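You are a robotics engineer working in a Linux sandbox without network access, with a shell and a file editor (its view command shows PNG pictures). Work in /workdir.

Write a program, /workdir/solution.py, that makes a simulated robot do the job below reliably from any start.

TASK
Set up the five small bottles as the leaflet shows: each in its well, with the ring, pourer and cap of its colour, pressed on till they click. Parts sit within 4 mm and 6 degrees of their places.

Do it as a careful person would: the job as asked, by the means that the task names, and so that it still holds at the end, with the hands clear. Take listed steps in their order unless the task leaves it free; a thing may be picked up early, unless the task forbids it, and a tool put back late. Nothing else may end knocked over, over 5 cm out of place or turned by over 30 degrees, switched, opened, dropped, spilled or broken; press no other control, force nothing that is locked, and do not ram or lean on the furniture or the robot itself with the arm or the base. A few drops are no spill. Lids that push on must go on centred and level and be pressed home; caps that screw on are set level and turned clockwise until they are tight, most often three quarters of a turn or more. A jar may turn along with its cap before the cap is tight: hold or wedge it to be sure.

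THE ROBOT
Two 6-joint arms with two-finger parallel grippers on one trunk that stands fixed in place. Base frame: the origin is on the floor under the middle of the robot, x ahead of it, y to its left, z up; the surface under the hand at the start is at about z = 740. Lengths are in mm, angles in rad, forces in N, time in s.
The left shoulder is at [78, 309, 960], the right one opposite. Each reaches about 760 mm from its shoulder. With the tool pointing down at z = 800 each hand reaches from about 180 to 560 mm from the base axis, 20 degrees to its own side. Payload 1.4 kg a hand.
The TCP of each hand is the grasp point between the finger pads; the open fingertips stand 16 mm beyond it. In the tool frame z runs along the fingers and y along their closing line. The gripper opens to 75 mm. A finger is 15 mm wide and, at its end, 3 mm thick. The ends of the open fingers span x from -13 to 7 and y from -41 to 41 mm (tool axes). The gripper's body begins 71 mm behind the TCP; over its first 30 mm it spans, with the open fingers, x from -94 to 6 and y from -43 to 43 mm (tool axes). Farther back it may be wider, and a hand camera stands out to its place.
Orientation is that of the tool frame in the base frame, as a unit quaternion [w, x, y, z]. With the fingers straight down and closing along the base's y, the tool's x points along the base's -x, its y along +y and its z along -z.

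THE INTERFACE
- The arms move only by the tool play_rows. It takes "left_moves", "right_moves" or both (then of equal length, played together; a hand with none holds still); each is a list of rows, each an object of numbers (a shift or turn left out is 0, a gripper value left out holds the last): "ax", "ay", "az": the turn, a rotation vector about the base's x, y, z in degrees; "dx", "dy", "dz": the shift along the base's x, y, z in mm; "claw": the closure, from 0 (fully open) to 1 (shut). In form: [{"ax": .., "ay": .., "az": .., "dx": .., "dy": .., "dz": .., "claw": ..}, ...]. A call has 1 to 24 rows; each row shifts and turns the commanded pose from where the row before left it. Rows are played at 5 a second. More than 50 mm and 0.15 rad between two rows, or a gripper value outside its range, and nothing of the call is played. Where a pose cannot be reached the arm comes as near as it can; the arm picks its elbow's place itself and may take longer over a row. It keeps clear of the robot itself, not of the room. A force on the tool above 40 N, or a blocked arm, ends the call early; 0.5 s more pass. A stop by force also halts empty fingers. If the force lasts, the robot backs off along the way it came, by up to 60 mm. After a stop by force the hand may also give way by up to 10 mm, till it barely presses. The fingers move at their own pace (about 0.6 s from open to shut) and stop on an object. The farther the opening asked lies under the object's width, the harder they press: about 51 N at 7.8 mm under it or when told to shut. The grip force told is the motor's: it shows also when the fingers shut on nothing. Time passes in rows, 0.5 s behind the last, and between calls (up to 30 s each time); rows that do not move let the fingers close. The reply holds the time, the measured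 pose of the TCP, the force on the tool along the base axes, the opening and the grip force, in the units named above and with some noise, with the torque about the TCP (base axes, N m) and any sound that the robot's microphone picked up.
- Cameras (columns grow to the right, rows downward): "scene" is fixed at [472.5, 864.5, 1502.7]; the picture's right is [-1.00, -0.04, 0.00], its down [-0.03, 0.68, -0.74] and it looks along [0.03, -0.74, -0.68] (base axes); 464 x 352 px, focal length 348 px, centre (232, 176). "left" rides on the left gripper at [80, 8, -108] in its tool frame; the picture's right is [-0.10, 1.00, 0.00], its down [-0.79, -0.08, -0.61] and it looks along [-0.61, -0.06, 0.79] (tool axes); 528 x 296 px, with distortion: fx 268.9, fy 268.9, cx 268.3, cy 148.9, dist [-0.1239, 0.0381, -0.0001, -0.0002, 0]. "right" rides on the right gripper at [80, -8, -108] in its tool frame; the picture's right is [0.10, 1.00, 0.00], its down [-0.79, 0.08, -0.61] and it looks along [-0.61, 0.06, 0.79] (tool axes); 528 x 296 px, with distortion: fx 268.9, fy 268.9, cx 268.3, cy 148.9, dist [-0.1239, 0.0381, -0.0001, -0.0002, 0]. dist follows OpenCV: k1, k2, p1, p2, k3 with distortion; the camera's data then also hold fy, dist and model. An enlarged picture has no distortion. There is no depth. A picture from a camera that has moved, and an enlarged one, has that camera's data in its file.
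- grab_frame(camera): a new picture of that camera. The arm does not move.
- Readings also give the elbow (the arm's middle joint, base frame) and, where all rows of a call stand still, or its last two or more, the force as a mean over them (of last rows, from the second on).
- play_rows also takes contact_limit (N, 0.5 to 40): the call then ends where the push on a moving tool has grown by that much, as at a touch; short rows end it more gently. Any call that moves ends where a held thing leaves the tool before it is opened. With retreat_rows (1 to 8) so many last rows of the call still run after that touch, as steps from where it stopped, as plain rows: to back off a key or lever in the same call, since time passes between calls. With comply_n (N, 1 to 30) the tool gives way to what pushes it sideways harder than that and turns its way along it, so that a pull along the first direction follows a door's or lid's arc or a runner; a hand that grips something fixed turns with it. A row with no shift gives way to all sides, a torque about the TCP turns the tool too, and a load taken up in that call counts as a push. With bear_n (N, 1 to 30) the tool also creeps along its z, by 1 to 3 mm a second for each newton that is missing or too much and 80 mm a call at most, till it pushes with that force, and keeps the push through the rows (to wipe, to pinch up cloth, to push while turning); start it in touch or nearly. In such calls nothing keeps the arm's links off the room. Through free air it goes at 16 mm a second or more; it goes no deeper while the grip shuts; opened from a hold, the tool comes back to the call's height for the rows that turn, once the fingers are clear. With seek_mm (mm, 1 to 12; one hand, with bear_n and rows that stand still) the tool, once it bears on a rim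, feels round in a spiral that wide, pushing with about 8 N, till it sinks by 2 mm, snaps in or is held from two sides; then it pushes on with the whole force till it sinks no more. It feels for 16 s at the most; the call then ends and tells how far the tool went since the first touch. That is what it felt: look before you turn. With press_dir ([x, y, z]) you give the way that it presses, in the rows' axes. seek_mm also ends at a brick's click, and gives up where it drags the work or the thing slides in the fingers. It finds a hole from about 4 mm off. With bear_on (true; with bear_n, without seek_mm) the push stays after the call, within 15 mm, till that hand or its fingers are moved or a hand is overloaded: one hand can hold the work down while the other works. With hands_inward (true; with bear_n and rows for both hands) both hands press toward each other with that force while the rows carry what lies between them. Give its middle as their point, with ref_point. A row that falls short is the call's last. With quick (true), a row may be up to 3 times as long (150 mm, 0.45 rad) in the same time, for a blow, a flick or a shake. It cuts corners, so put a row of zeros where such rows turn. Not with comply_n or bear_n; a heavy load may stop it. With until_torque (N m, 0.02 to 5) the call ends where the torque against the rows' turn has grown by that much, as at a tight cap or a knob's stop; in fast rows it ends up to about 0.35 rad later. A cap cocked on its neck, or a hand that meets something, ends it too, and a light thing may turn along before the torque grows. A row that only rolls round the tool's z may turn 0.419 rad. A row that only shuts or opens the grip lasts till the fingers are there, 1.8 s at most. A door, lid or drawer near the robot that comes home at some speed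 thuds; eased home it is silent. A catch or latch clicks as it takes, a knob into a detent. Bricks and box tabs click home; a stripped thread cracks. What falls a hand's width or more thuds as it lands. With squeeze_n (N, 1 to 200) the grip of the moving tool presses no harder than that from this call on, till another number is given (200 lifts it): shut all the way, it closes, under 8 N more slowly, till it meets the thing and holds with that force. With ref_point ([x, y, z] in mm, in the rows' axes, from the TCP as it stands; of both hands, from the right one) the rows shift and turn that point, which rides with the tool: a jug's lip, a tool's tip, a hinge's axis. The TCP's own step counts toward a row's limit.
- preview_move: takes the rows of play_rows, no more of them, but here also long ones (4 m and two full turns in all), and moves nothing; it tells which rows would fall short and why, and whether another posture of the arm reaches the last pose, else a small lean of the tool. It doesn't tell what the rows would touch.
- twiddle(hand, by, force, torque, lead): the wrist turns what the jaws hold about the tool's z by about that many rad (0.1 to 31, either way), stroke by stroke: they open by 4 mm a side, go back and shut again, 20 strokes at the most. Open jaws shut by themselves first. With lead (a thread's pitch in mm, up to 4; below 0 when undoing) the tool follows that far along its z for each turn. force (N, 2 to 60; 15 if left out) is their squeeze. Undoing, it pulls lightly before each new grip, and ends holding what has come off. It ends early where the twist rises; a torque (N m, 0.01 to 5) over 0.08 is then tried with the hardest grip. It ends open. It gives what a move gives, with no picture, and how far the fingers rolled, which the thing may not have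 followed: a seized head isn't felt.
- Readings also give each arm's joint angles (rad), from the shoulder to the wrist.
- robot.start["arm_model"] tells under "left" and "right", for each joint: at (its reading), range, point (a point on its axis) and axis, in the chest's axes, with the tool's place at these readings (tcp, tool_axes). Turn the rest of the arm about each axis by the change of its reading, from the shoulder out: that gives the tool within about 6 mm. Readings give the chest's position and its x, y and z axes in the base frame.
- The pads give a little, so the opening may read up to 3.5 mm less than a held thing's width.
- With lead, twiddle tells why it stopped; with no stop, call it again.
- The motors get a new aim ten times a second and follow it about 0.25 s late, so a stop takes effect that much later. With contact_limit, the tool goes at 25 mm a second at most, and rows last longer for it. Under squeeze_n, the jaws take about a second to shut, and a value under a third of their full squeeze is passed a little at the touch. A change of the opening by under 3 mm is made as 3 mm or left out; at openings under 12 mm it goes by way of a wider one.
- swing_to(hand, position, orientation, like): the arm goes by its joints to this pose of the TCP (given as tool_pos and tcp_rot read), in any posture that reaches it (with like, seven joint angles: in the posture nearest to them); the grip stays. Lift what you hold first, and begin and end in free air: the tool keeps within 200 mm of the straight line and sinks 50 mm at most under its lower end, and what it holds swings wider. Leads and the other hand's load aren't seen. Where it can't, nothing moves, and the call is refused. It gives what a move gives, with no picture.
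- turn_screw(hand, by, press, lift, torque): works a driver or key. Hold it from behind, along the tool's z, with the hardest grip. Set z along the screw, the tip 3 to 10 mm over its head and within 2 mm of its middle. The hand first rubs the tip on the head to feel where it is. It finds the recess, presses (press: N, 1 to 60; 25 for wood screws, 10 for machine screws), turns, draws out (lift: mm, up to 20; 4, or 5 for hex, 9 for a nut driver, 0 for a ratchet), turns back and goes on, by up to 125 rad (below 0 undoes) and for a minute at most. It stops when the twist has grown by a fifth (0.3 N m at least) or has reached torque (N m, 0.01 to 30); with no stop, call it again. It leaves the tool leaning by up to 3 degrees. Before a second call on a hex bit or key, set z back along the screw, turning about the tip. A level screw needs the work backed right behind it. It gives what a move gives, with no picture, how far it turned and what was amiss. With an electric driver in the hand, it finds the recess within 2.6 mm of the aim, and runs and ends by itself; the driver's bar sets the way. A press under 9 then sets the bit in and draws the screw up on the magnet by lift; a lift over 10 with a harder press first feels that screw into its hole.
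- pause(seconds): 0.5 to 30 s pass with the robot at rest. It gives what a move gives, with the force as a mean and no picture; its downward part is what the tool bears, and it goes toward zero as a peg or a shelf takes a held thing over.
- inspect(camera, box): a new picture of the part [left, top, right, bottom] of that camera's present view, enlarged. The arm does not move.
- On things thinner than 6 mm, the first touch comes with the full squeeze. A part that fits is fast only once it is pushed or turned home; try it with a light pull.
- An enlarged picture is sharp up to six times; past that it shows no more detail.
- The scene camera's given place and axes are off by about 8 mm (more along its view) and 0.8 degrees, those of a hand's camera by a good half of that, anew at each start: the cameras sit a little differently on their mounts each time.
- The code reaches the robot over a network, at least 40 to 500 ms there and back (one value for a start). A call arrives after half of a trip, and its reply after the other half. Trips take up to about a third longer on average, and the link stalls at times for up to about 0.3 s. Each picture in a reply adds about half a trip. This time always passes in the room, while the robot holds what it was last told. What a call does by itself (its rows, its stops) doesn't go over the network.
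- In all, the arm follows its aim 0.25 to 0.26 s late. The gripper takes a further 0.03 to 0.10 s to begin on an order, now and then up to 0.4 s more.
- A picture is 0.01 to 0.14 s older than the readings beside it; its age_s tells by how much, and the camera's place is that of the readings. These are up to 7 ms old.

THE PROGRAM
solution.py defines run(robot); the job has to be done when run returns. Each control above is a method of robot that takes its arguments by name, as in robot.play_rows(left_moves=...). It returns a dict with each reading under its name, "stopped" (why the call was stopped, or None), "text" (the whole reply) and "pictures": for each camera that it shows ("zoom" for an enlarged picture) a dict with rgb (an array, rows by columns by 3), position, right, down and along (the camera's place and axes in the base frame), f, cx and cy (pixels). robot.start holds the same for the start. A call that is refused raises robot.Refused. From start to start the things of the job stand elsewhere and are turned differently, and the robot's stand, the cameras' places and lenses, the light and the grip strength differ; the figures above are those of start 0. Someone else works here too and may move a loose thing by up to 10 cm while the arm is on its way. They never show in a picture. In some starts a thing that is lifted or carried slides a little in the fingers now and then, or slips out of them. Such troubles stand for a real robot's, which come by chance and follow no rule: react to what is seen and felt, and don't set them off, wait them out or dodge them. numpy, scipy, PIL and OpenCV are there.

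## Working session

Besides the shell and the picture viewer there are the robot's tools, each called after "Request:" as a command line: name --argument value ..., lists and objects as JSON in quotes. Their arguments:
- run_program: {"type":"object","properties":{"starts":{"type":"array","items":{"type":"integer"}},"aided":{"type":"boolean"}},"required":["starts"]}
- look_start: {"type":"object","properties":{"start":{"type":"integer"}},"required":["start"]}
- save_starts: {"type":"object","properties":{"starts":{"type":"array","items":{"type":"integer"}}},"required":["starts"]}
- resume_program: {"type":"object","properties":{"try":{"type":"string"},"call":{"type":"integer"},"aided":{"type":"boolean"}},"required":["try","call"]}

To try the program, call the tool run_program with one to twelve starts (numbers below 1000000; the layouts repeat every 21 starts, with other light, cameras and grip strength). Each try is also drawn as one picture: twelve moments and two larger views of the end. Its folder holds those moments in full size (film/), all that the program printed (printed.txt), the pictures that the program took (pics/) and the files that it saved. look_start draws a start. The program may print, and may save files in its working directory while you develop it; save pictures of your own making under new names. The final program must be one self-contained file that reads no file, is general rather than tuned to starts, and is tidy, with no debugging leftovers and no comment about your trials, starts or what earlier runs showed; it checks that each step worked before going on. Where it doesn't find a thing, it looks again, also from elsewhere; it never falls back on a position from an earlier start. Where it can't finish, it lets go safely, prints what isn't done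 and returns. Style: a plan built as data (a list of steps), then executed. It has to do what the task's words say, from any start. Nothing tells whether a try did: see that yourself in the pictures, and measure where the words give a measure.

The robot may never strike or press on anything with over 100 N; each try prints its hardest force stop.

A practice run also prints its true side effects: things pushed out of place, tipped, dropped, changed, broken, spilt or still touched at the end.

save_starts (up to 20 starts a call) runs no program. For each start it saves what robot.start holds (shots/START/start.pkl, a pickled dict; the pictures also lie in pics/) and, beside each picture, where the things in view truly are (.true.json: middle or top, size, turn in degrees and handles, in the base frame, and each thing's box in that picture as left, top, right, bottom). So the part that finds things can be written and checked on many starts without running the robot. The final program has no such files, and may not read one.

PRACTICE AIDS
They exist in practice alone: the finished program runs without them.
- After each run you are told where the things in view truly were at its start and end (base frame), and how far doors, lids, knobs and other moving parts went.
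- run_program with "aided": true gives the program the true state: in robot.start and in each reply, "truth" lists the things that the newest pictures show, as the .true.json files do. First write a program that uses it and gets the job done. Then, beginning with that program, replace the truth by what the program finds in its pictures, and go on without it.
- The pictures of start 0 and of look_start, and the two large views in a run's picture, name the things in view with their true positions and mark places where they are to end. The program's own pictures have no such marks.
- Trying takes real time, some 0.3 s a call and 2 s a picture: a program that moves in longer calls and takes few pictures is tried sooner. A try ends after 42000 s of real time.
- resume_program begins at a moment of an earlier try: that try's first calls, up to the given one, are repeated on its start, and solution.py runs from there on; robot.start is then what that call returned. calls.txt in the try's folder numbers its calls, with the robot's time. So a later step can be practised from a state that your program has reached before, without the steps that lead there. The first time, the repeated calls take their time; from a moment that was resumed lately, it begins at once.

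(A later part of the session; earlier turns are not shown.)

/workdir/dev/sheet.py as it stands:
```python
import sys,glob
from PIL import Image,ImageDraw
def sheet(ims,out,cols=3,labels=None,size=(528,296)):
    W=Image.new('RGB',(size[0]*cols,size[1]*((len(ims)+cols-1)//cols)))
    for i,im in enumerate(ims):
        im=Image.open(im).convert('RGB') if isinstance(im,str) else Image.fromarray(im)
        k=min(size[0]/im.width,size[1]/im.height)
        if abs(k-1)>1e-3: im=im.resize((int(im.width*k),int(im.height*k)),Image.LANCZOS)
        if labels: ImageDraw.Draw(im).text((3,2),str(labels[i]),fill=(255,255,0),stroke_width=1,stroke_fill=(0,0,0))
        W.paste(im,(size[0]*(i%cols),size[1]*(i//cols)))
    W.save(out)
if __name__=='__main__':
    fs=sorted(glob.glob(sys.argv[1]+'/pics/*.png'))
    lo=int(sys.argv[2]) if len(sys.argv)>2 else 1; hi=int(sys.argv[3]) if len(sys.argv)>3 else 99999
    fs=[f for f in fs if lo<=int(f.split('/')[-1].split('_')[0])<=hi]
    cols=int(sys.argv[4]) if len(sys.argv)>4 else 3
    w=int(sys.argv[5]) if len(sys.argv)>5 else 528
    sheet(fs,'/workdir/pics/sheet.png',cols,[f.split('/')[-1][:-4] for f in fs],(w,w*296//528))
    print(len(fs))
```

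View /workdir/runs/058_start44/film.png

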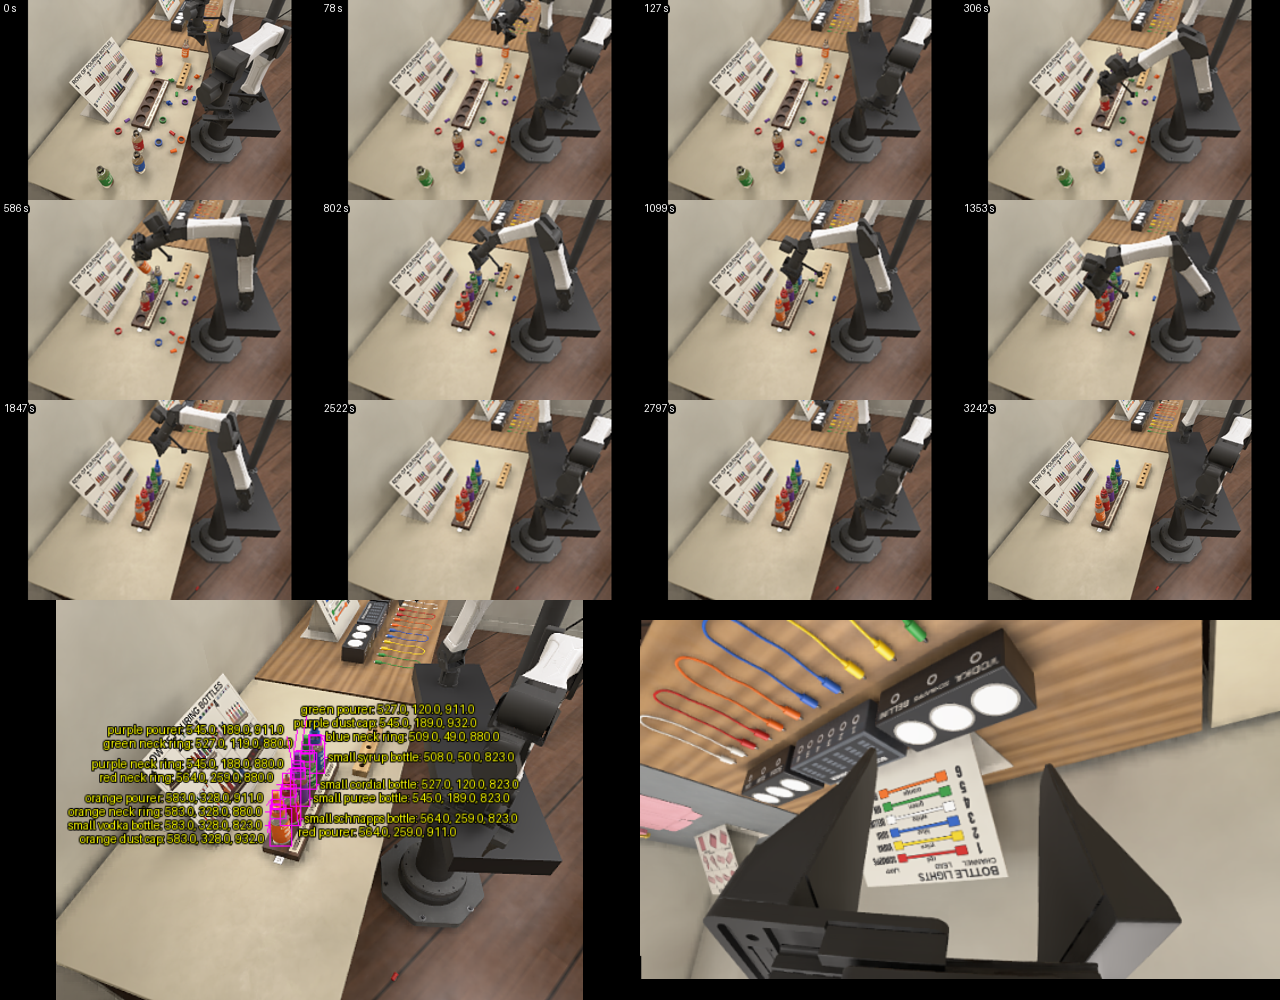

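```bash
cd /workdir; head -c 600 runs/058_start44/calls.txt; grep -n -i "left the tool\|stopped\|thud" runs/058_start44/calls.txt | head; cat dev/pv.py; ls runs/058_start44/pics | wc -l
```

```text
1 3.6 s play_rows
2 7.8 s play_rows
3 8.6 s play_rows
4 8.7 s grab_frame
5 8.9 s inspect
6 9.1 s inspect
7 13.0 s play_rows
8 13.8 s play_rows
9 13.9 s grab_frame
10 14.1 s inspect
11 14.3 s inspect
12 14.5 s inspect
13 18.2 s play_rows
14 19.0 s play_rows
15 19.1 s grab_frame
16 19.4 s inspect
17 19.5 s inspect
18 19.7 s inspect
19 22.4 s play_rows
20 23.2 s play_rows
21 23.2 s grab_frame
22 23.5 s inspect
23 23.8 s inspect
24 24.0 s inspect
25 24.2 s inspect
26 26.7 s play_rows
27 27.5 s play_rows
28 27.6 s grab_frame
29 27.8 s inspect
30 28.0 s inspect
31 28.3 s inspect
32 28.4 s inspect
33"""python3 dev/pv.py rundir item... : sheet of the pictures taken at these calls (a-b for a range); fN for a film frame"""
import sys,glob,re,os
from sheet import sheet
d='/workdir/runs/'+sys.argv[1];calls=[l.split() for l in open(d+'/calls.txt')]
pics=[p for p in sorted(glob.glob(d+'/pics/*.png'),key=lambda f:int(f.split('/')[-1].split('_')[0])) if not p.split('/')[-1].startswith('000_')]
at=dict(zip([int(c[0]) for c in calls if c[-1] in('inspect','grab_frame')][-len(pics):],pics))
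fs,ls=[],[]
for it in sys.argv[2:]:
    if it[0]=='f': fs+=sorted(glob.glob(d+'/film/%02d_*'%int(it[1:])));ls.append(fs[-1].split('/')[-1]);continue
    a,b=(list(map(int,it.split('-')))*2)[:2] if '-' not in it else map(int,it.split('-'))
    for c in range(a,b+1):
        if c in at: fs.append(at[c]);ls.append(c)
w=int(os.environ.get('W',400));sheet(fs,'/workdir/pics/sheet.png',int(os.environ.get('C',3)),ls,(w,w*296//528));print(ls)
1494
```

```bash
cd /workdir && cat src/e_planning.py
```

```text
# ---------------------------------------------------------------- room to move


def finger_balls():
    balls = []
    for z, count in ((14.3, 3), (9, 3), (2, 3), (-7, 3), (-18, 4), (-31, 4), (-46, 5), (-63, 6)):
        radius, heel = np.interp(z, (-71, 16), (8, 1.7)), np.interp(z, (-71, 0, 16), (-94, -13, -2))
        balls += [(x, radius, z, radius) for x in np.linspace(heel + radius, 7 - radius, count)]
    return np.array(balls)


# The hand as balls (x, y, z, radius) in the tool's frame.
FINGER = finger_balls()
PALM = np.array([(x, y, -86, 15) for x in (-79, -56, -32, -9) for y in (-28, 0, 28)]
                + [(x, y, -76, 5) for x in (-89, -44, 1) for y in (-38, 38)]
                + [(-44, 0, -125, 34), (-44, 0, -166, 38), (25, 0, -115, 14), (55, 0, -120, 14)])
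MARGIN = 22.0


def hand_balls(arm, gap):
    finger = FINGER + (0, gap / 2, 0, 0)
    return np.vstack([finger, finger * (1, -1, 1, 1), PALM, (92, 9 * arm.side, -124, 22)])


def part_balls(fit):
    across = triad(fit.axis, (0.31, 0.53, 0.79))
    circle = np.outer(np.cos(FAN[::9]), across[:, 1]) + np.outer(np.sin(FAN[::9]), across[:, 2])
    points = np.vstack([fit.origin + height * fit.axis + (radius - 1) * circle for low, high, radius in SHAPES[fit.kind].solid
                        for height in np.linspace(low + 1, high - 1, 2 + int((high - low) / 25))])
    return np.c_[points, np.ones(len(points))]


def climb(q, top):
    """Postures that raise the wrist straight up to a height above the shoulder, drawing in where it must."""
    out, high = wrist_place(q)
    limit, steps = max(500, np.hypot(out, high) - 0.1), [q]
    for height in np.linspace(high, top, 2 + int((top - high) / 40))[1:]:
        shoulder, elbow = shoulder_and_elbow(min(out, np.sqrt(limit ** 2 - height ** 2)), height)
        pitch = np.clip(q[1:4].sum() - shoulder - elbow, JOINT_MIN[3], max(JOINT_MAX[3] - 0.04, q[3]))
        steps.append(np.r_[q[0], shoulder, elbow, pitch, q[4:]])
    return steps


class Space:
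    """The furniture as boxes and the parts as cylinders."""

    def __init__(self, scene, things):
        self.boxes = [(inverse(frame), np.array(low, float), np.array(high, float)) for frame, low, high in (
            (scene.rack, (-190, -67, -26), (190, 37, 0)), (scene.rack, (-210, -30, -26), (210, 0, -20)),
            (scene.block, (-120, -24, -28), (120, 24, 0)), (np.eye(4), (-80, -440, 805), (174, 440, 880)),
            (scene.leaflet @ pose(rot_x(-25 * DEG), 0), (-220, -5, -50), (220, 150, 305)))]
        columns = [(arm_foot(side), UP, -40, 90, 50) for side in SIDES.values()]
        solids = columns + [(fit.origin, fit.axis, *solid) for fit in things for solid in SHAPES[fit.kind].solid]
        origins, self.axes, low, high, self.radii = map(np.array, zip(*solids))
        self.centres, self.halves = origins + self.axes * (low + high)[:, None] / 2, (high - low) / 2

    def distance(self, points):
        """From each point to the nearest thing but the table, as far as it matters."""
        reach = (self.halves + self.radii + 80)[:, None]
        near = np.all((self.centres > points.min(0) - reach) & (self.centres < points.max(0) + reach), axis=1)
        offsets = points[:, None] - self.centres[near]
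        along = np.einsum('pck,ck->pc', offsets, self.axes[near])
        out = np.sqrt(np.maximum(np.einsum('pck,pck->pc', offsets, offsets) - along ** 2, 0)) - self.radii[near]
        along = np.abs(along) - self.halves[near]
        result = (np.hypot(np.maximum(out, 0), np.maximum(along, 0)) + np.minimum(np.maximum(out, along), 0)).min(1, initial=200)
        for frame, low, high in self.boxes:
            local = apply(frame, points)
            beyond = np.maximum(low - local, local - high)
            result = np.minimum(result, np.linalg.norm(np.maximum(beyond, 0), axis=1) + np.minimum(beyond.max(1), 0))
        return result

    def room(self, arm, postures, gap, held=None):
        """How far the arm, its hand and what that holds are from everything, at each posture."""
        balls = hand_balls(arm, gap) if held is None else np.vstack([hand_balls(arm, gap), part_balls(held)])
        radii = np.r_[balls[:, 3], 42, 38, 38, 38, 39, 34]
        allowance = np.where(radii < 2, 6.0, 0.0)       # Fingertips have to come close to the table.
        points = []
        for q in postures:
            _, (_, _, elbow, wrist, knuckle, _), axes = chain(arm.side, q + arm.build.numbers[Build.ZEROS])
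            motor = knuckle + 65 * arm.side * axes[4]
            links = np.vstack([np.linspace(wrist, elbow, 5)[:4], motor, 0.6 * motor + 0.4 * wrist])
            points.append(np.vstack([apply(arm.tool_at(q), balls[:, :3]), apply(arm.build.base, links)]))
        points = np.array(points)
        distances = self.distance(points.reshape(-1, 3)).reshape(len(points), -1)
        return (np.minimum(distances, points[..., 2] - TABLE + allowance) - radii).min(1)

    def route(self, arm, goal):
        """Postures that take the arm to a goal: directly, or else over the things, no higher than needed."""
        found, base = [], max(wrist_place(arm.q)[1], wrist_place(goal)[1])
        for top in [None] + [top for top in base + np.array([0, 25, 50, 80, 115, 155, 200, 250]) if top < 460]:
            corners = [arm.q, goal] if top is None else climb(arm.q, top) + climb(goal, top)[::-1]
            path = np.vstack([corners[0]] + [np.linspace(a, b, 2 + int(np.abs(b - a).max() / 0.035))[1:]
                                             for a, b in zip(corners, corners[1:])])
            steps = np.r_[0, np.linalg.norm(np.diff([chain(arm.side, q)[0][:3, 3] for q in path], axis=0), axis=1)]
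            gone, room = np.cumsum(steps), self.room(arm, path, arm.gap, arm.held)
            wanted = np.minimum(MARGIN, np.minimum(room[0] + 0.25 * gone, room[-1] + 0.25 * (gone[-1] - gone))) - 1
            if room.min() > min(room[0], room[-1], 3) - 1:
                found.append((np.maximum(wanted - room, 0) ** 2 @ steps + 0.5 * gone[-1], len(found), path[1:]))
                if np.all(room >= wanted):
                    break
        if not found:
            raise Trouble(f'the {arm.name} arm has no free way')
        return min(found)[2]


# ---------------------------------------------------------------- ways to hold a part

@dataclass(frozen=True)
class Grip:
    kind: str
    slant: float        # degrees from the part's axis to the hand; 0 is from above, under 0 is back to front
    height: float       # where on that axis the pads bear
    width: float
    cost: float = 0.0
    fits: bool = False  # whether the part can be put in its place like this
    depth: float = 7.0  # how far beyond the TCP the axis passes
    endwise: int = 0    # 1 or -1 if the pads bear on its ends instead

    @property
    def held(self):
        axis = np.array([0.0, self.endwise, 0] if self.endwise else [-np.sin(self.slant * DEG), 0, -np.cos(self.slant * DEG)])
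        return Fit(self.kind, self.depth * UP - self.height * axis, axis)


def off_flange(slant):
    """How far from a pourer's flange the pads have to bear so that the fingers stay clear of it."""
    return 2.3 + 7 * abs(np.sin(slant * DEG)) + 10 * abs(np.cos(slant * DEG))


GRIPS = ([Grip('bottle', slant, 144, 24, abs(slant - 50) / 30, True, 4) for slant in (30, 40, 50, 60, 70, 80)]
         + [Grip('bottle', slant, 68, 50, 3, depth=2) for slant in (57, 90, 120, -90, -120)]
         + [Grip('ring', slant, 12.5, 37.4, abs(slant - 35) / 40, slant >= 20) for slant in (-35, -20, 0, 10, 20, 30, 40, 48)]
         + [Grip('ring', slant, 12, 37.4, 3, True) for slant in (62, 80)]
         + [Grip('pourer', slant, 4 + off_flange(slant), 21.6, cost, slant < 100, depth) for slant, cost, depth in (
             (25, 1, 9), (40, 1, 8), (74, 0.4, 8), (81, 0, 7), (90, 0.4, 7), (98, 1, 8), (108, 0.5, 8), (128, 1.5, 10.5))]
         + [Grip('pourer', slant, -1.5 - off_flange(slant), 16.4, cost, depth=8) for slant, cost in (
             (-60, 1), (-80, 0.6), (-108, 0.5), (-130, 0.6), (135, 2), (152, 2.5))]
         + [Grip('pourer', slant, 25, 9.5, 3, depth=12) for slant in (108, 128)]
         + [Grip('cap', slant, 19, 16.8, cost, 0 < slant < 100, depth) for slant, cost, depth in (
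             (25, 1, 7), (40, 1, 7), (62, 0.4, 10), (72, 0, 10), (82, 0.2, 10), (92, 0.8, 10), (112, 0.4, 11), (130, 1, 12),
             (137, 2, 13), (-45, 2, 13), (-55, 1, 12), (-72, 0.4, 11), (-92, 0.3, 10), (-116, 0.4, 10))]
         + [Grip('cap', 0, 15.5, 31, cost, False, depth, way) for cost, depth in ((0.8, 11), (2.5, 14)) for way in (1, -1)])


@dataclass(frozen=True)
class Seat:
    """How a part goes into its place. Heights are those of its origin."""
    height: float       # when it is home
    mouth: float        # when it first meets the well or the bottle
    guide: str          # the part below, by which it is lined up
    stand_off: tuple    # how far back and how far down the hand has to be to see that guide
    lean: float = 0.0   # towards the arm, so that one edge goes in first
    offset: float = 0.0 # outwards, at the first touch
    width: float = 0.0  # where it is gripped to be pressed home, if it has to be
    clear: float = 0.0  # how high above its origin the fingertips then end


SEATS = {'bottle': Seat(WELL_FLOOR, RACK_TOP, None, (0, 0), -9 * DEG, -2.5),
         'ring': Seat(871.5, 899.5, 'bottle', (70, 0), 8 * DEG, -1.5),
         'pourer': Seat(899.5, 919.5, 'ring', (48, 18), width=21.6, clear=7),
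         'cap': Seat(916.5, 940.5, 'pourer', (40, 14), width=16.8, clear=12)}
WEIGHTS = {'bottle': 3.5}
RELAY_COST, DRAG_COST = 4.0, 18.0
DODGES = {'ring': 2.5, 'cap': 4.5}      # how far off its middle a part may be taken to keep clear of something
APPROACH = 32.0


def tool_for(held, origin, axis, side):
    """The tool pose that puts a held part at this origin and axis, with the fingers closing along side."""
    turn = triad(axis, side) @ triad(held.axis, (0, 1, 0)).T
    return pose(turn, origin - turn @ held.origin)


def strain(q):
    """How awkward a posture is: stretched, twisted, or near the end of a joint's range."""
    slack = np.minimum(q - JOINT_MIN, JOINT_MAX - q).min()
    return (max(norm(wrist_place(q)) - 480, 0) / 20) ** 2 + (q[4] - np.pi / 2) ** 2 + 0.15 * q[5] ** 2 + max(0.15 - slack, 0) * 8


def squeeze(room, wanted=8.0):
    return np.inf if room < -0.5 else (max(wanted - room, 0) / 4) ** 2


@dataclass
class Hold:
    """A hand at a part, for taking it or for leaving it."""
    cost: float
    arm: Arm = None
    tool: np.ndarray = None
    gap: float = None
    held: Fit = None            # the part in the tool's frame
    grip: Grip = None
    end: np.ndarray = None      # where the tool goes, and along which heading, if it drags the part
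    course: int = None

    def __bool__(self):
        return bool(np.isfinite(self.cost))


def cheapest(holds):
    return min(holds, key=lambda hold: hold.cost, default=Hold(np.inf))


def tools_at(arm, held, fit, pivot, loose):
    """Yields (cost, tool) for the ways to hold a part as given. If loose, a lying part may
    also be met a little askew, about the pivot's height; closing the fingers puts it right."""
    if abs(fit.axis[2]) > 0.75:
        azimuth = heading(fit.origin - arm_foot(arm.side))
        for turn in np.arange(-135, 136, 15) * DEG:
            yield 0.0, tool_for(held, fit.origin, fit.axis, level(azimuth + turn + np.pi / 2))
        return
    point = fit.origin + pivot * fit.axis
    if abs(held.axis[1]) > 0.7:
        for skew, tilt in itertools.product((0, 9, -9, 18, -18) if loose else (0,), (-20, 0, 15, 28, 38, 44, 49)):
            turn = tool_axes(heading(fit.axis) + skew * DEG - np.sign(held.axis[1]) * np.pi / 2, tilt * DEG)
            yield 2.5 * (skew / 18) ** 2, pose(turn, point - turn @ (held.origin + pivot * held.axis))
        return
    skews = (0, 18, -18, 34, -34) if loose and fit.kind != 'bottle' else (0,)
    depth = (held.origin + pivot * held.axis)[2]
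    for skew, lean, sign in itertools.product(skews, (0, 10, -10) + (20, -20, 30, -30) * loose, (1, -1)):
        axis = rot_z(skew * DEG) @ fit.axis
        tool = tool_for(held, point - pivot * axis, axis, rot(axis * lean * DEG) @ np.cross(UP, axis) * sign)
        if tool[2, 2] < -0.5 and depth + abs(lean) / 5 < 14.5:
            yield 2.5 * (skew / 18) ** 2 + abs(lean) / 6, backed(tool, abs(lean) / 5)


def before(arm, tool):
    """From where a hand comes to a part: along its fingers or, if that stretches the arm, by the shoulder alone."""
    q = arm.solve(tool, 0.0)
    return arm.tool_at(arm.lowered(q, -APPROACH)) if q is not None and stretched(q) else backed(tool, APPROACH)


def best_hold(space, arm, held, fit, width, pivot, loose=False, near=None, limit=np.inf):
    """The best way for a hand to come to a part, or to leave it, with its fingers open."""
    best, dodge = Hold(np.inf), DODGES.get(fit.kind, 0) * loose
    options = [(cost + 0.8 * bool(shift), shift, tool) for cost, tool in tools_at(arm, held, fit, pivot, loose)
               for shift in sorted({0, dodge, -dodge}) if near is None or angle(tool[:3, 1], near[:3, 1]) < 1]
    for cost, shift, tool in sorted(options, key=lambda option: option[0]):
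        if cost >= min(best.cost, limit):
            break
        tool = shifted(tool, shift * unit(np.cross(tool[:3, 1], UP)))
        q = arm.solve(tool)
        if q is None or cost + strain(q) >= min(best.cost, limit):
            continue
        postures = [q] + [arm.solve(between(tool, before(arm, tool), share), 0.01) for share in (0.4, 1)]
        sitting = replace(held, origin=apply(inverse(tool), fit.origin + pivot * fit.axis) - pivot * held.axis)
        plays = [(44, 0)] * (stretched(q) and width < 30 and fit.kind == 'bottle') + [(18, 0), (11, 0.3), (6.5, 1)]
        for play, narrow in plays if all(p is not None for p in postures) else ():
            room = space.room(arm, postures, width + play).min()
            best = cheapest([best, Hold(cost + strain(q) + narrow + squeeze(room, 6), arm, tool, width + play, sitting)])
            if room > 6 or room < -1 - play / 3:
                break
    return best


def leaning(arm, tool, origin, lean):
    """A tool pose turned about a point so that what is upright leans towards the arm."""
    turn = rot(np.cross(level(heading(apply(tool, (-44, 0, -166.3)) - arm_foot(arm.side))), UP) * lean)
    return pose(turn, origin - turn @ origin) @ tool


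class Planner:
    """Chooses hands, grips and resting places for one part, among the other things."""

    def __init__(self, scene, key, early=False):
        self.scene, self.key, self.seat = scene, key, SEATS[key[0]]
        self.space = scene.space(key)
        self.later = scene.outlook(key) if early else self.space
        self.place = scene.place(key)
        self.grips = [grip for grip in GRIPS if grip.kind == key[0]]
        self.seatings = {}

    def hover(self, arm, tool, origin, height):
        """The tool's pose before the part goes in, from its pose with the part at home at origin."""
        outward = level(heading(origin - arm_foot(arm.side)))
        lift = self.seat.mouth - self.seat.height + height
        return shifted(leaning(arm, tool, origin, self.seat.lean), lift * UP + self.seat.offset * outward)

    def standing_off(self, hover, outward):
        back, down = self.seat.stand_off
        return shifted(hover, -back * outward - down * UP)

    def seating(self, arm, held, width):
        """The best way for a hand that holds the part like this to put it in its place."""
        origin, holds = self.place.origin, []
        azimuth = heading(origin - arm_foot(arm.side))
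        for turn in np.array([0, 12, -12, 24, -24, 36, -36]) * DEG:
            tool = tool_for(held, origin, UP, level(azimuth + turn + np.pi / 2))
            hover = self.hover(arm, tool, origin, 12)
            postures = [arm.solve(frame, 0.04) for frame in (
                tool, backed(tool, APPROACH), hover, self.standing_off(hover, level(azimuth)))]
            if all(q is not None for q in postures):
                cost = max(map(strain, postures)) + 2 * turn ** 2
                if cost < cheapest(holds).cost:
                    room = self.later.room(arm, postures, width + 14).min()
                    eye = apply(arm.tool_at(postures[3]), arm.camera_in_tool[:3, 3])
                    view = self.later.distance(np.linspace(eye, origin + 55 * unit(eye - origin), 8)).min()
                    cost += squeeze(room, 10) + max(18 - view, 0) / 8 * bool(self.seat.guide)
                    holds.append(Hold(cost, arm, tool, width + 14))
        return cheapest(holds)

    def grasp(self, arm, grip, fit, space=None, **options):
        hold = best_hold(space or self.space, arm, grip.held, fit, grip.width, grip.height, **options)
        return replace(hold, cost=hold.cost + grip.cost + self.scene.failures[self.key, arm, grip] ** 2, grip=grip)

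    def direct(self, fit, space=None):
        """The best grasp from which the part can go straight to its place."""
        best = Hold(np.inf)
        for arm, grip in itertools.product(self.scene.arms, sorted(self.grips, key=lambda grip: grip.cost)):
            if grip.fits and grip.cost < best.cost:
                if (arm, grip) not in self.seatings:
                    self.seatings[arm, grip] = self.seating(arm, grip.held, grip.width).cost
                extra = self.seatings[arm, grip]
                if extra + grip.cost < best.cost:
                    hold = self.grasp(arm, grip, fit, space, limit=best.cost - extra - grip.cost)
                    best = cheapest([best, replace(hold, cost=hold.cost + extra)])
        return best

    def grasps(self, fit, space=None):
        """All grasps of the part, best first."""
        holds = [self.grasp(arm, grip, fit, space, loose=True) for arm in self.scene.arms for grip in self.grips]
        return sorted(filter(None, holds), key=lambda hold: hold.cost)

    @cached_property
    def stages(self):
        """Free places on the table, each with the part resting there and what fitting it from there costs."""
        kind, (xs, ys, edge) = self.key[0], self.scene.table.T
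        spots = np.c_[xs, ys, np.full(len(xs), TABLE + 10)]
        free = np.minimum(self.space.distance(spots), self.later.distance(spots))
        need = {'bottle': 25, 'ring': 19, 'pourer': 35, 'cap': 16}[kind]
        costs = (np.maximum(need + 35 - free, 0) / 16) ** 2 + (np.maximum(need + 65 - edge, 0) / 22) ** 2
        costs[(free < need + 8) | (edge < need + 20)] = np.inf
        reach = np.array([np.linalg.norm(spots[:, :2] - arm_foot(arm.side)[:2], axis=1) for arm in self.scene.arms])
        order = costs + ((reach.max(0) - 400).clip(0) / 110) ** 2 + ((reach.min(0) - 380) / 110) ** 2
        chosen = []
        for index in np.argsort(order):
            if len(chosen) < 9 and np.isfinite(order[index]) and all(norm(spots[index] - spots[k]) > 55 for k in chosen):
                chosen.append(index)
        lift, rise = SHAPES[kind].rests[0]
        stages = []
        for index in chosen:
            azimuth = heading(spots[index] - arm_foot(1))
            for turn in [0] if rise == 90 else np.array([0, 35, -35, 70, -70, 105]) * DEG:
                fit = Fit(kind, spots[index], level(azimuth + turn), rest=(TABLE + lift, rise * DEG)).rested(spots[index])
                stages.append([costs[index], fit, None])
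        return stages

    def staging(self, arm, held, width):
        """The best place for a hand to leave the part so that it can be fitted from there: (hold, resting part)."""
        best, resting = Hold(np.inf), None
        for stage in self.stages:
            cost, fit, onward = stage
            if cost >= best.cost:
                continue
            if fit.kind == 'pourer' and 0 < -held.axis[0] < -1.3 * held.axis[2]:
                lift, rise = SHAPES['pourer'].rests[1]
                fit = replace(fit, rest=(TABLE + lift, rise * DEG)).rested(fit.middle)
            hold = best_hold(self.space, arm, held, fit, width, SHAPES[fit.kind].middle, limit=best.cost - cost)
            if hold.cost + cost < best.cost:
                if onward is None:
                    onward = stage[2] = min(self.direct(stage[1], self.later).cost, 3 * RELAY_COST)
                if hold.cost + cost + onward < best.cost:
                    best, resting = replace(hold, cost=hold.cost + cost + onward), fit
        return best, resting

    def anyhow(self, arm, held, width):
        """Like staging(), for a part that is held too oddly to be laid down as it would rest."""
        ways, balls = [(Hold(np.inf), None)], np.vstack([part_balls(held), hand_balls(arm, width)])
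        for (cost, fit, _), tilt in itertools.product(self.stages, range(-20, 61, 10)):
            turn = tool_axes(heading(fit.middle - arm_foot(arm.side)), tilt * DEG)
            height = TABLE + 1 - (balls[:, :3] @ turn[2] - balls[:, 3]).min()
            tool = pose(turn, np.r_[(fit.middle - turn @ held.middle)[:2], height])
            q = arm.solve(tool)
            if q is not None and arm.solve(backed(tool, APPROACH)) is not None:
                cost += apply(tool, held.middle)[2] - TABLE + squeeze(self.space.room(arm, [q], width + 18)[0], 6)
                ways.append((Hold(cost, arm, tool, width + 18), fit))
        return min(ways, key=lambda way: way[0].cost)

    def relay(self, fit, limit=np.inf):
        """The best grasp for moving the part to a better place first."""
        best = Hold(np.inf)
        for hold in self.grasps(fit)[:6]:
            if hold.cost < min(best.cost, limit):
                onward = self.staging(hold.arm, hold.grip.held, hold.grip.width)[0].cost
                best = cheapest([best, replace(hold, cost=hold.cost + onward)])
        return best

    def dragging(self, fit, space=None):
        """The best way to draw a part to a better place with the fingertips, set into it or behind it."""
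        space, best, options = space or self.space, Hold(np.inf), []
        tip, balls = np.array([2.5, 0, 16]), part_balls(fit)[:, :3]
        hollow = fit.kind == 'ring' and abs(fit.axis[2]) > 0.9
        gap = 8.0 * hollow      # Shutting the fingers afterwards frees them, should they wedge.
        if fit.kind == 'bottle' and abs(fit.axis[2]) > 0.9 or balls[:, 2].min() > TABLE + 4:
            return best
        for arm, course, length in itertools.product(self.scene.arms, range(0, 360, 20), (45, 80, 120)):
            way, foot = level(course * DEG), arm_foot(arm.side)
            goal = fit.middle + length * way
            track = [space.distance(balls + share * length * way).min() for share in (0.15, 0.3, 0.5, 0.75, 1)]
            cost = squeeze(min(track) + 2, 10) / 2 + max(25 - track[-1], 0) / 8 + (max(norm((goal - foot)[:2]) - 600, 0) / 45) ** 2 \
                + 2 * self.scene.failures[self.key, arm, course] + squeeze(self.scene.inland(goal) - 35, 20)
            behind = 0 if hollow else ((fit.middle - balls) @ way).max() + 5
            options += [(cost + short / 3 + tilt / 30, arm, course, length * way, behind - short, tilt)
                        for short in (0, 5, 10) for tilt in (0, 15, 30, 38, 44, 49, 53, 57, 60, 63) if np.isfinite(cost)]
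        for cost, arm, course, pull, behind, tilt in sorted(options, key=lambda option: option[0]):
            if cost >= best.cost:
                break
            point = np.r_[(fit.middle - behind * unit(pull))[:2], TABLE + 8]
            azimuth = heading(point - arm_foot(arm.side))
            for roll in np.array([90, -90] + [45, -45, 0] * (tilt < 45)) * DEG:
                turn = tool_axes(azimuth, tilt * DEG, roll)
                start = pose(turn, point - turn @ tip)
                for steeper in () if arm.solve(start, 0.025) is None else (36, 26, 14, 0):
                    turn = tool_axes(azimuth, max(tilt - steeper, 0) * DEG, roll)
                    end = pose(turn, point + pull - turn @ tip)
                    postures = [arm.solve(frame, 0.02) for frame in (start, before(arm, start), between(start, end, 0.5), end)]
                    if all(q is not None for q in postures):
                        extra = squeeze(space.room(arm, postures, gap).min(), 6) + max(tilt - steeper, 0) / 15
                        best = cheapest([best, Hold(cost + extra, arm, start, gap, end=end, course=course)])
        return best

    def effort(self, fit, space):
        """What it costs to get the part away from where it lies."""
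        cost = cheapest(self.grasps(fit, space)).cost
        return cost if np.isfinite(cost) else DRAG_COST + self.dragging(fit, space).cost

    def pressing(self, fit):
        """The best hold from above for pressing the part home, with the force that the wrist allows there."""
        holds = []
        for arm, slant, turn in itertools.product(self.scene.arms, range(14, 54, 2), np.array([0, 20, -20]) * DEG):
            sine, cosine = np.sin(slant * DEG), np.cos(slant * DEG)
            grip = Grip(fit.kind, slant, self.seat.clear + 6 * cosine + 7 * sine, self.seat.width, depth=10)
            azimuth = heading(fit.origin - arm_foot(arm.side)) + turn
            tool = tool_for(grip.held, fit.origin, UP, level(azimuth + np.pi / 2))
            postures = [arm.solve(frame, 0.04) for frame in (tool, shifted(tool, 5 * UP - APPROACH * level(azimuth)))]
            if all(q is not None for q in postures):
                lever = np.abs(jacobian(arm.side, postures[0], (0, 0, grip.depth))[2, 3:]).max()
                cost = max(lever - 75, 0) / 15 + strain(postures[0]) + 0.7 * arm.parked \
                    + self.scene.failures[self.key, arm, 'press']
                if cost < cheapest(holds).cost:
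                    room = self.space.room(arm, postures, grip.width + 16).min()
                    holds.append(Hold(cost + squeeze(room, 5), arm, tool, grip.width + 16, grip.held, grip))
        return cheapest(holds)

    def viewing(self, arm, fit, tool):
        """A posture near a tool pose from which the hand's camera has a free view of the part."""
        camera, found = arm.camera_in_tool[:3, 3], []
        azimuth = heading(fit.origin - arm_foot(arm.side))
        far = 260 if fit.kind == 'bottle' else 205
        rim, shares = rim_points(fit)[::5], np.r_[0.03, 0.06, np.linspace(0.1, 0.9, 13)]
        turns = [rot(np.cross(UP, level(azimuth)) * pitch * DEG) @ tool[:3, :3] for pitch in (0, 18, -18, 36)]
        turns += [tool_axes(azimuth + yaw * DEG, tilt * DEG) for yaw in (0, 30, -30) for tilt in (-20, 0, 20, 40, 60)]
        options = [(norm(rotvec(turn @ tool[:3, :3].T)) * 2 + extra / 60 + (ray != 22) * 0.3, turn, extra, ray * DEG)
                   for turn in turns for extra in (0, 50, 110) for ray in (22, 17)]
        for cost, turn, extra, ray in sorted(options, key=lambda option: option[0]):
            if found and cost > min(found)[0]:
                break
            spot = camera * (1, 0, 1) + (far + extra) * np.array([-np.sin(ray), 0, np.cos(ray)])
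            frame = pose(turn, fit.middle - turn @ spot)
            q = arm.solve(frame)
            room = -np.inf if q is None else min(self.space.room(arm, [q], FULL_GAP)[0],
                                                 Space(self.scene, [fit]).room(arm, [q], FULL_GAP)[0])
            if room > 8:
                eye = apply(frame, camera)
                sight = self.space.distance((rim + shares[:, None, None] * (eye - rim)).reshape(-1, 3)).reshape(len(shares), -1)
                hidden = np.mean(np.any(sight < 12 * shares[:, None], axis=0))
                flat = max(turn[2] @ unit(spot - camera) + 0.4, 0) if fit.origin[2] < 800 else 0
                again = sum(angle(eye - fit.middle, missed) < 0.35 for missed in self.scene.missed[self.key])
                cost += 7 * hidden + 2 * again + 3 * flat + squeeze(room, 20) / 3 + 0.3 * strain(q) + 3 * stretched(q)
                found.append((cost, len(found), q))
        if not found:
            raise Trouble(f'the {arm.name} hand can get no view of it')
        return min(found)[2]
```

```bash
cd /workdir && python3 - <<'EOF'
import glob,json
d='runs/058_start44'
calls=[l.split() for l in open(d+'/calls.txt')]
pics=[p for p in sorted(glob.glob(d+'/pics/*.png'),key=lambda f:int(f.split('/')[-1].split('_')[0])) if not p.split('/')[-1].startswith('000_')]
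print(len(pics),sum(c[-1] in('inspect','grab_frame') for c in calls))
s=''
for c in calls:
    n=int(c[0])
    if n%50==1: s+='\n%d %ss '%(n,c[1])
    s+={'play_rows':'.','inspect':'i','grab_frame':'G','swing_to':'S','pause':'p'}[c[-1]]
print(s[:2200])
EOF
ls runs/058_start44/film
```

```text
744 744

1 3.6s ...Gii..Giii..Giii..Giiii..Giiiiiii..Giiiii..Giii.
51 40.2s .Giiii..Gii..Giiiii..Giiiii..Gii...Giii..Giiii..Gi
101 90.0s iiii..Gii..Giii..Giii..Gi..Gi..Gi..Gii..Gi..Gi..S.
151 167.1s iG..i.......i......S.iG..i.....i...S....Gii.S.iG..
201 235.6s ......S.iG..S.iG..S.iG..S.iG..i...i...i..i..i.....
251 308.5s ...S.i.S.iG..i...i...i..i.............S.i.S.iG....
301 370.9s .i....i...........S.i.S.iG..i...i....i..i.........
351 441.5s ......S.i.S.iG..S.iG..S.iG..S.iG........S.iG..S.iG
401 524.0s ..S.iG..S.iG..S.iG..S.iG..............i....i......
451 603.2s ..S.i.S.i..i...i...i............S.i.S.i..i.......i
501 665.4s ...i..............S.i.S.i..i.....i...i...........S
551 731.9s .i.S.i..i......i...i..i............S.i.S.i..i.....
601 789.2s i...i............S.i.S.i..i.........i.......S.ipi.
651 861.8s .i....i...i.....i........S.i................S.i..i
701 928.1s .........i...i....i..........S.i..............S.ip
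751 996.0s i..i........i.......S.i..i...i....i..i..i...i.....
801 1063.7s .......S.i...............S.i..i......i.......S.ipi
851 1142.9s ..i....i....i....i...........S.i..............S.ip
901 1212.9s i..i.......i......S.ipi..i...i...i....i.........S.
951 1277.3s i..............S.i..i....i...i..i.........S.i.....
1001 1348.3s ........S.i..i...i...S...Gi..G..Gi..Gi..Gi..Gii..G
1051 1405.0s ii..Gi..Gi..Gii...Gi...G...G..G..Gi..Gi...G...G..G
1101 1476.4s ..G..G..G..G..G...Gii..Gi..Gi..Gi..Gii...G...Gii..
1151 1545.5s .Gi...Gi...Gi...Gi...G...G..Gi..Gi...Gi..G..G..G..
1201 1621.9s G...G...G..G..G..S.ipi..S.i..i......i...i..i..i...
1251 1703.4s .........S.i..............S.i..i....i...i........i
1301 1772.2s .........S.i................S.i..i...i...i..i.....
1351 1839.8s .....S.i.............Gi..G..G..Gii..Gi..Gii..Gii..
1401 1898.1s Gi..Gi..Gii...Gi...G...G..G..Gi..Gi...G...G..G..G.
1451 1970.7s .G..G..G..G...Gii..Gi..Gi..Gi..Gii...G...Gii...Gi.
1501 2044.6s ..Gi...Gi...Gii...G...G..Gi...Gi..G..G..G..G...G..
1551 2124.8s .G..G..G...Gi..G..Gi..Gii..Gi..Gii..Gii..Gi..Gi..G
1601 2177.0s ii...Gi...G...G..G..Gi..Gi...G...G..G..G..G..G..G.
1651 2255.0s .G...Gii..Gi..Gi..Gi..Gii...G...Gii...Gi...Gi...Gi
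1701 2329.7s ...Gii...G...G..Gi...Gi..G..G..G..G...G...G..G..G.
17
00_0s.png
01_78s.png
02_127s.png
03_306s.png
04_586s.png
05_802s.png
06_1099s.png
07_1353s.png
08_1847s.png
09_2522s.png
10_2797s.png
11_3242s.png
```

```bash
cd /workdir && cat src/d_scene.py
```

```text
# ---------------------------------------------------------------- what is on the table

# Postures from which one arm sees all that it can reach, high above the bottles; from the inside out.
SURVEY = np.array([(49, 25, 59, 72, 112, 8), (37, 4, 97, 72, 77, 83), (23, 32, 66, 76, 96, -14),
                   (16, -3, 102, 72, 100, 31), (5, 9, 81, 80, 98, -16), (4, 4, 98, 72, 96, -35),
                   (-3, 6, 94, 49, 92, 3), (-9, 8, 98, 71, 77, 40), (-28, -2, 123, 1, 84, 67),
                   (-30, 21, 75, 79, 92, -47), (-32, 16, 79, 77, 85, 0), (-52, 24, 68, 77, 100, -85)]) * DEG


def enlargements(whole, colours):
    """Yields (colour, picture, mask) for the coloured patches of a picture, the small ones enlarged."""
    tile, small = whole.lens.size / 3, []
    for colour in colours:
        for mask in whole.blobs(colour):
            left, top, width, height = cv2.boundingRect(mask)
            box = np.array([(left, top), (left + width, top + height)])
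            spot = whole.at_height(box.mean(0), TABLE + 10)
            reach = norm(spot - whole.camera[:3, 3])
            if not whole.lens.shows(box, 2).all() or reach > 950 or mask.sum() * (reach / whole.lens.f) ** 2 < 120:
                continue
            if np.any(box[1] - box[0] > 0.7 * tile):
                yield colour, whole, mask
            else:
                small.append((colour, box))
    while small:
        def inside(corner):
            return [item for item in small if np.all((item[1] >= corner + 1) & (item[1] <= corner + tile - 1))]

        corners = [np.clip((a[0, 0] - 5, b[0, 1] - 5), 0, whole.lens.size - tile).round() for _, a in small for _, b in small]
        group = max(map(inside, corners), key=len) or small[:1]
        small = [item for item in small if not any(item is member for member in group)]
        zoom = Picture(whole.arm, zoom_box(whole.lens, np.vstack([box for _, box in group]), 1.1, 4))
        for colour in {colour for colour, _ in group}:
            for mask in zoom.blobs(colour, 100):
                pixel = whole.pixels(zoom.camera[:3, 3] + 300 * zoom.directions(np.argwhere(mask).mean(0)[::-1]))
                if any(own == colour and np.all((box[0] <= pixel) & (pixel <= box[1])) for own, box in group):
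                    yield colour, zoom, mask


def plan_view(pictures, points, pale=False):
    """The median colour that the pictures show at a grid of points; black where none shows them.

    With pale, strong colours do not count."""
    views = []
    for arm in {picture.arm for picture in pictures}:
        own = [picture for picture in pictures if picture.arm is arm]
        clear = cv2.erode((np.max([picture.raw.max(2) for picture in own], axis=0) > 110).astype(np.uint8), np.ones((7, 7)))
        for picture in own:
            pixels, rays = picture.pixels(points), points - picture.camera[:3, 3]
            good = picture.lens.shows(pixels, 1) & (picture.sample(pixels, clear) > 0) \
                & (np.linalg.norm(rays, axis=2) < -2.6 * rays[..., 2])
            rgb = picture.sample(pixels)
            good &= rgb.min(2) >= 0.64 * pale * rgb.max(2)
            views.append(np.where(good[..., None], rgb, np.float32(np.inf)))
    views = np.sort(views, axis=0)
    count = np.isfinite(views).sum(0)[None]
    middle = (np.take_along_axis(views, count // 2 % len(views), 0) + np.take_along_axis(views, (count - 1) // 2, 0))[0] / 2
    return np.where(count[0] > 0, middle, 0)


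def grid(frame, xs, ys):
    x, y = np.meshgrid(xs, ys)
    return apply(frame, np.stack([x, y, 0 * x], 2))


def within(x, y, left, right, near, far):
    return (left < x) & (x < right) & (near < y) & (y < far)


def match_pattern(pictures, centre, reach, feature, pattern, size, turns=(0, 2 * np.pi), pale=False):
    """The level frame, within reach of a centre, in which a pattern of weights that is size mm across
    matches a feature of the plan view best. Gives (score, frame)."""
    step, found = 5.0, []
    span = np.arange(-(size // 10), size // 10 + 1) * step
    xs = np.arange(-reach - size / 2, reach + size / 2, step)
    seen = feature(plan_view(pictures, grid(pose(np.eye(3), centre), xs, xs), pale)).astype(np.float32)
    for turn in np.arange(*turns, 3 * DEG):
        weights = pattern(*np.moveaxis(grid(pose(rot_z(-turn), 0), span, span)[..., :2], 2, 0)).astype(np.float32)
        match = cv2.filter2D(seen, -1, weights / np.abs(weights).sum(), borderType=cv2.BORDER_CONSTANT)
        match *= np.hypot(xs, xs[:, None]) < reach
        row, column = np.unravel_index(match.argmax(), match.shape)
        found.append((match[row, column], turn, xs[column], xs[row]))
    _, turn, x, y = max(found)
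    frame = pose(rot_z(turn), centre + (x, y, 0))
    xs, ys = np.arange(-size / 2, size / 2), np.arange(-120.0, 120.0)
    seen = feature(plan_view(pictures, grid(frame, xs, ys), pale))
    x, y = np.meshgrid(xs, ys)
    weights = np.mean([pattern(x + shift, y + shift) for shift in np.arange(-0.4, 0.5, 0.2)], axis=0)
    x, y, weights = x[weights != 0], y[weights != 0], weights[weights != 0]

    def loss(change):
        c, s = np.cos(change[2] / 150), np.sin(change[2] / 150)
        where = [s * x + c * y + change[1] - ys[0], c * x - s * y + change[0] - xs[0]]
        return -ndimage.map_coordinates(seen, where, order=1) @ weights / np.abs(weights).sum()

    best = optimize.minimize(loss, np.zeros(3), method='Nelder-Mead',
                             options={'initial_simplex': np.vstack([np.zeros(3), 2 * np.eye(3)]), 'xatol': 0.05})
    return -best.fun, frame @ pose(rot_z(best.x[2] / 150), (*best.x[:2], 0))


def holes(x, y, pitch):
    """The distance from the nearest of five places in a row."""
    return np.hypot(x - pitch * np.clip(np.round(x / pitch), -2, 2), y)


def find_rack(pictures):
    """Its frame lies in the middle well's mouth; x runs to the right as seen from the white strip."""
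    def feature(rgb):
        return np.clip(rgb[..., 1] / 80 - 1.7, -1.5, 1) * (rgb[..., 1] > 0)

    def pattern(x, y):
        strip, rim = within(x, y, -180.3, 180.3, -61.1, -34.5), holes(x, y, WELL_PITCH) - 26.8
        edges = np.where(strip, 3.0 * ~within(x, y, -175.3, 175.3, -56.1, -39.5), -3.0 * within(x, y, -185.3, 185.3, -66.1, -29.5))
        body = np.where(within(x, y, -186, 186, -29, 34), -0.5, 0.5 * within(x, y, -186, 186, 40, 100))
        return edges + body + 4 * np.sign(rim) * (np.abs(rim) < 2.5)
    return match_pattern(pictures, np.array([480, 100, RACK_TOP]), 420, feature, pattern, 440)


def find_block(pictures):
    def feature(rgb):
        return np.where(rgb[..., 0] > 100, np.clip((rgb[..., 0] - rgb[..., 2]) / (rgb[..., 0] + 30) / 0.08 - 3.4, -1, 1), -1)

    def pattern(x, y):
        return np.where(within(x, y, -120, 120, -24, 24), 1.0 - 5 * (holes(x, y, 46) < 9), -1.0 * within(x, y, -132, 132, -36, 36))
    return match_pattern(pictures, np.array([450, 0, BLOCK_TOP]), 500, feature, pattern, 290)


def find_leaflet(pictures, rack):
    """Its frame lies in the middle of its foot, with y to the back. It is greyer than the table."""
    def feature(rgb):
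        grey, pale = np.log((rgb[..., 2] + 5) / (rgb[..., 0] + 5)), rgb.min(2) > 90
        return np.interp(grey - np.median(grey[pale]), (-0.1, 0.08, 0.17, 0.24), (-1, 1, 1, 0)) * pale

    def pattern(x, y):
        return np.where(within(x, y, -210, 210, 0, 70), 1.0, -1.0 * within(x, y, -250, 250, -52, 40))
    facing = heading(rack[:3, 0]) + np.array([-45, 45]) * DEG
    return match_pattern(pictures, np.r_[rack[:2, 3], TABLE], 300, feature, pattern, 540, facing, True)


def find_table(pictures):
    """Places on the table top, each as x, y and its distance from the table's edge."""
    points = grid(pose(np.eye(3), (0, 0, TABLE)), np.arange(100, 900, 5.0), np.arange(-800, 900, 5.0))
    tint = np.log((plan_view(pictures, points) + 5) / (TABLE_RGB + 5))
    bare = (tint.mean(2) > -0.4) & (np.ptp(tint, axis=2) < 0.16)
    labels = ndimage.label(ndimage.binary_opening(bare, iterations=2))[0]
    top = filled(np.pad(labels == np.bincount(labels[labels > 0], minlength=1).argmax(), 20).astype(np.uint8), 0.08)
    inside = 5 * cv2.distanceTransform(top, cv2.DIST_L2, 5)[20:-20, 20:-20]
    return np.dstack([points[..., :2], inside])[::3, ::3][inside[::3, ::3] > 0]


class Scene:
    """What is known of the table: the furniture's frames, and each part's pose under its (kind, colour)."""

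    def __init__(self, arms):
        self.arms, self.things, self.fitted = arms, {}, set()
        self.rack = self.block = self.leaflet = self.table = None
        self.failures, self.lost = Counter(), {}
        self.missed = defaultdict(list)     # the directions from which a part was looked for in vain

    def well(self, colour):
        return apply(self.rack, ((COLOURS.index(colour) - 2) * WELL_PITCH, 0, WELL_FLOOR - RACK_TOP))

    def place(self, key):
        """A part as it stands when it is fitted."""
        kind, colour = key
        below = self.things['bottle', colour].origin if ('bottle', colour) in self.fitted else self.well(colour)
        return Fit(kind, np.r_[below[:2], SEATS[kind].height], UP)

    def space(self, without=None):
        return Space(self, [fit for key, fit in {**self.lost, **self.things}.items() if key != without])

    def note(self, key, fit):
        self.things[key] = fit
        self.lost.pop(key, None)

    def lose(self, key, fit=None):
        """A part that is not seen where it should be still counts as an obstacle there, until it is found."""
        self.lost[key] = self.things.pop(key, fit)
        self.fitted.discard(key)

    def outlook(self, key):
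        """The room that there will be when a part's turn has come."""
        kinds = list(SHAPES)
        turn = kinds.index(key[0])
        return Space(self, [self.place(other) for other in itertools.product(kinds[:turn + 1], COLOURS) if other != key]
                     + [fit for (kind, _), fit in self.things.items() if kinds.index(kind) > turn])

    def inland(self, place):
        """How far a place is from the table's edge."""
        gaps = np.linalg.norm(self.table[:, :2] - place[:2], axis=1)
        return self.table[gaps.argmin(), 2] - max(gaps.min() - 10, 0)

    def floors(self, place):
        if self.rack is None:
            return [TABLE]
        x, y, _ = apply(inverse(self.rack), place)
        if within(x, y, -185, 185, -62, 32):
            return [WELL_FLOOR, RACK_TOP] if holes(x, y, WELL_PITCH) < 30 else [RACK_TOP]
        return [WELL_FLOOR, BLOCK_TOP] if within(*apply(inverse(self.block), place)[:2], -115, 115, -19, 19) else [TABLE]

    def sweep(self, arm):
        """Pictures from all survey postures: the whole views, and the coloured patches with their pictures."""
        wholes, tips, patches = [], [], []
        for index, q in enumerate(SURVEY):
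            arm.follow([q])
            arm.rest()
            wholes.append(Picture(arm))
            if index == 0:
                balance(wholes[0])
            patches += enlargements(wholes[-1], COLOURS)
            if index % 2 == 0:
                tips.append(fingertip_picture(arm))
            for picture in wholes + [patch[1] for patch in patches]:
                picture.forget()
        arm.follow([PARK])
        locate_camera(arm, tips)
        return wholes, patches

    def survey(self):
        """Looks over the whole table with both hands, which also calibrates them."""
        wholes, sightings, doubtful = [], [], []
        for arm in self.arms[1:]:
            arm.follow([PARK])
        for arm in self.arms:
            views, patches = self.sweep(arm)
            wholes += views
            for colour, picture, mask in patches:
                picture.develop()
                score, fit = recognise(picture, mask, self.floors, 12.0)
                if score > SURE:
                    sightings.append(Sighting(colour, picture.viewpoint, fit.moved(inverse(picture.camera)), score))
                else:
                    doubtful.append((colour, picture, mask))
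                picture.forget()
        if len(sightings) < 20:
            raise Trouble('too few parts were seen')
        for key, place in calibrate(self.arms, sightings).items():
            best = max((sighting for sighting in sightings if sighting.key == key), key=lambda sighting: sighting.score)
            self.things[key] = best.fit.rested(place if norm(place - best.fit.middle) < 8 else best.fit.middle)
        for picture in wholes:
            picture.develop()
        self.table, self.block, (score, self.rack) = find_table(wholes), find_block(wholes)[1], find_rack(wholes)
        self.leaflet = find_leaflet(wholes, self.rack)[1]
        if score < 0.25:
            raise Trouble('the rack was not seen')
        self.add_missing(doubtful)

    def claimed(self, key, fit):
        """Whether another known part of the same colour is where this one seems to be."""
        return any(colour == key[1] and kind != key[0] and norm(other.middle - fit.middle) < (40 if kind == 'bottle' else 15)
                   for (kind, colour), other in self.things.items())

    def add_missing(self, patches):
        """Takes the best of the patches that may show a part whose place is not known."""
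        found = []
        for colour, picture, mask in patches:
            if any((kind, colour) not in self.things for kind in SHAPES):
                picture.develop()
                found.append((*recognise(picture, mask, self.floors, 2.5), colour))
                picture.forget()
        for score, fit, colour in sorted(found, key=lambda item: -item[0]):
            if score > LIKELY and (fit.kind, colour) not in self.things and not self.claimed((fit.kind, colour), fit):
                self.note((fit.kind, colour), fit.rested(fit.middle))

    def beside(self, key):
        return [fit for (kind, colour), fit in self.things.items() if colour == key[1] and kind != key[0]]

    def measure(self, arm, key):
        """A close look at a loose part where it was last seen; None if it is not there."""
        (kind, colour), guess = key, self.things[key]
        picture = close_up(arm, [guess], 1.3 if kind == 'bottle' else 1.9)
        found = [recognise(picture, mask, self.floors, 1.5, (kind,)) for mask in picture.blobs(colour, 150)]
        score, fit = max((item for item in found if item[0] > LIKELY and not self.claimed(key, item[1])),
                         key=lambda item: item[0], default=(0.0, None))
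        if score < SURE:
            swing = 0.01 if abs(guess.axis[2]) > 0.9 else 0.15
            partly = refind(picture, colour, fit or guess, (4, 4, 1.5), swing, 0.01, 6, self.beside(key))
            if partly and partly.convincing:
                fit = replace(partly, rest=(fit or guess).rest)
        if fit is None:
            self.missed[key].append(picture.camera[:3, 3] - guess.middle)
        return fit and fit.rested(fit.middle)

    def watch_bottles(self, arm):
        """Notes the loose bottles in view that are not where they were."""
        loose = [colour for colour in COLOURS if ('bottle', colour) not in self.fitted]
        picture = Picture(arm) if loose else None
        for colour in loose:
            for mask in picture.blobs(colour, 300):
                score, fit = recognise(picture, mask, self.floors, 2.5, ('bottle',))
                known = self.things.get(('bottle', colour))
                if score > SURE and (known is None or norm(known.middle - fit.middle) > 12):
                    self.note(('bottle', colour), fit.rested(fit.middle))
```

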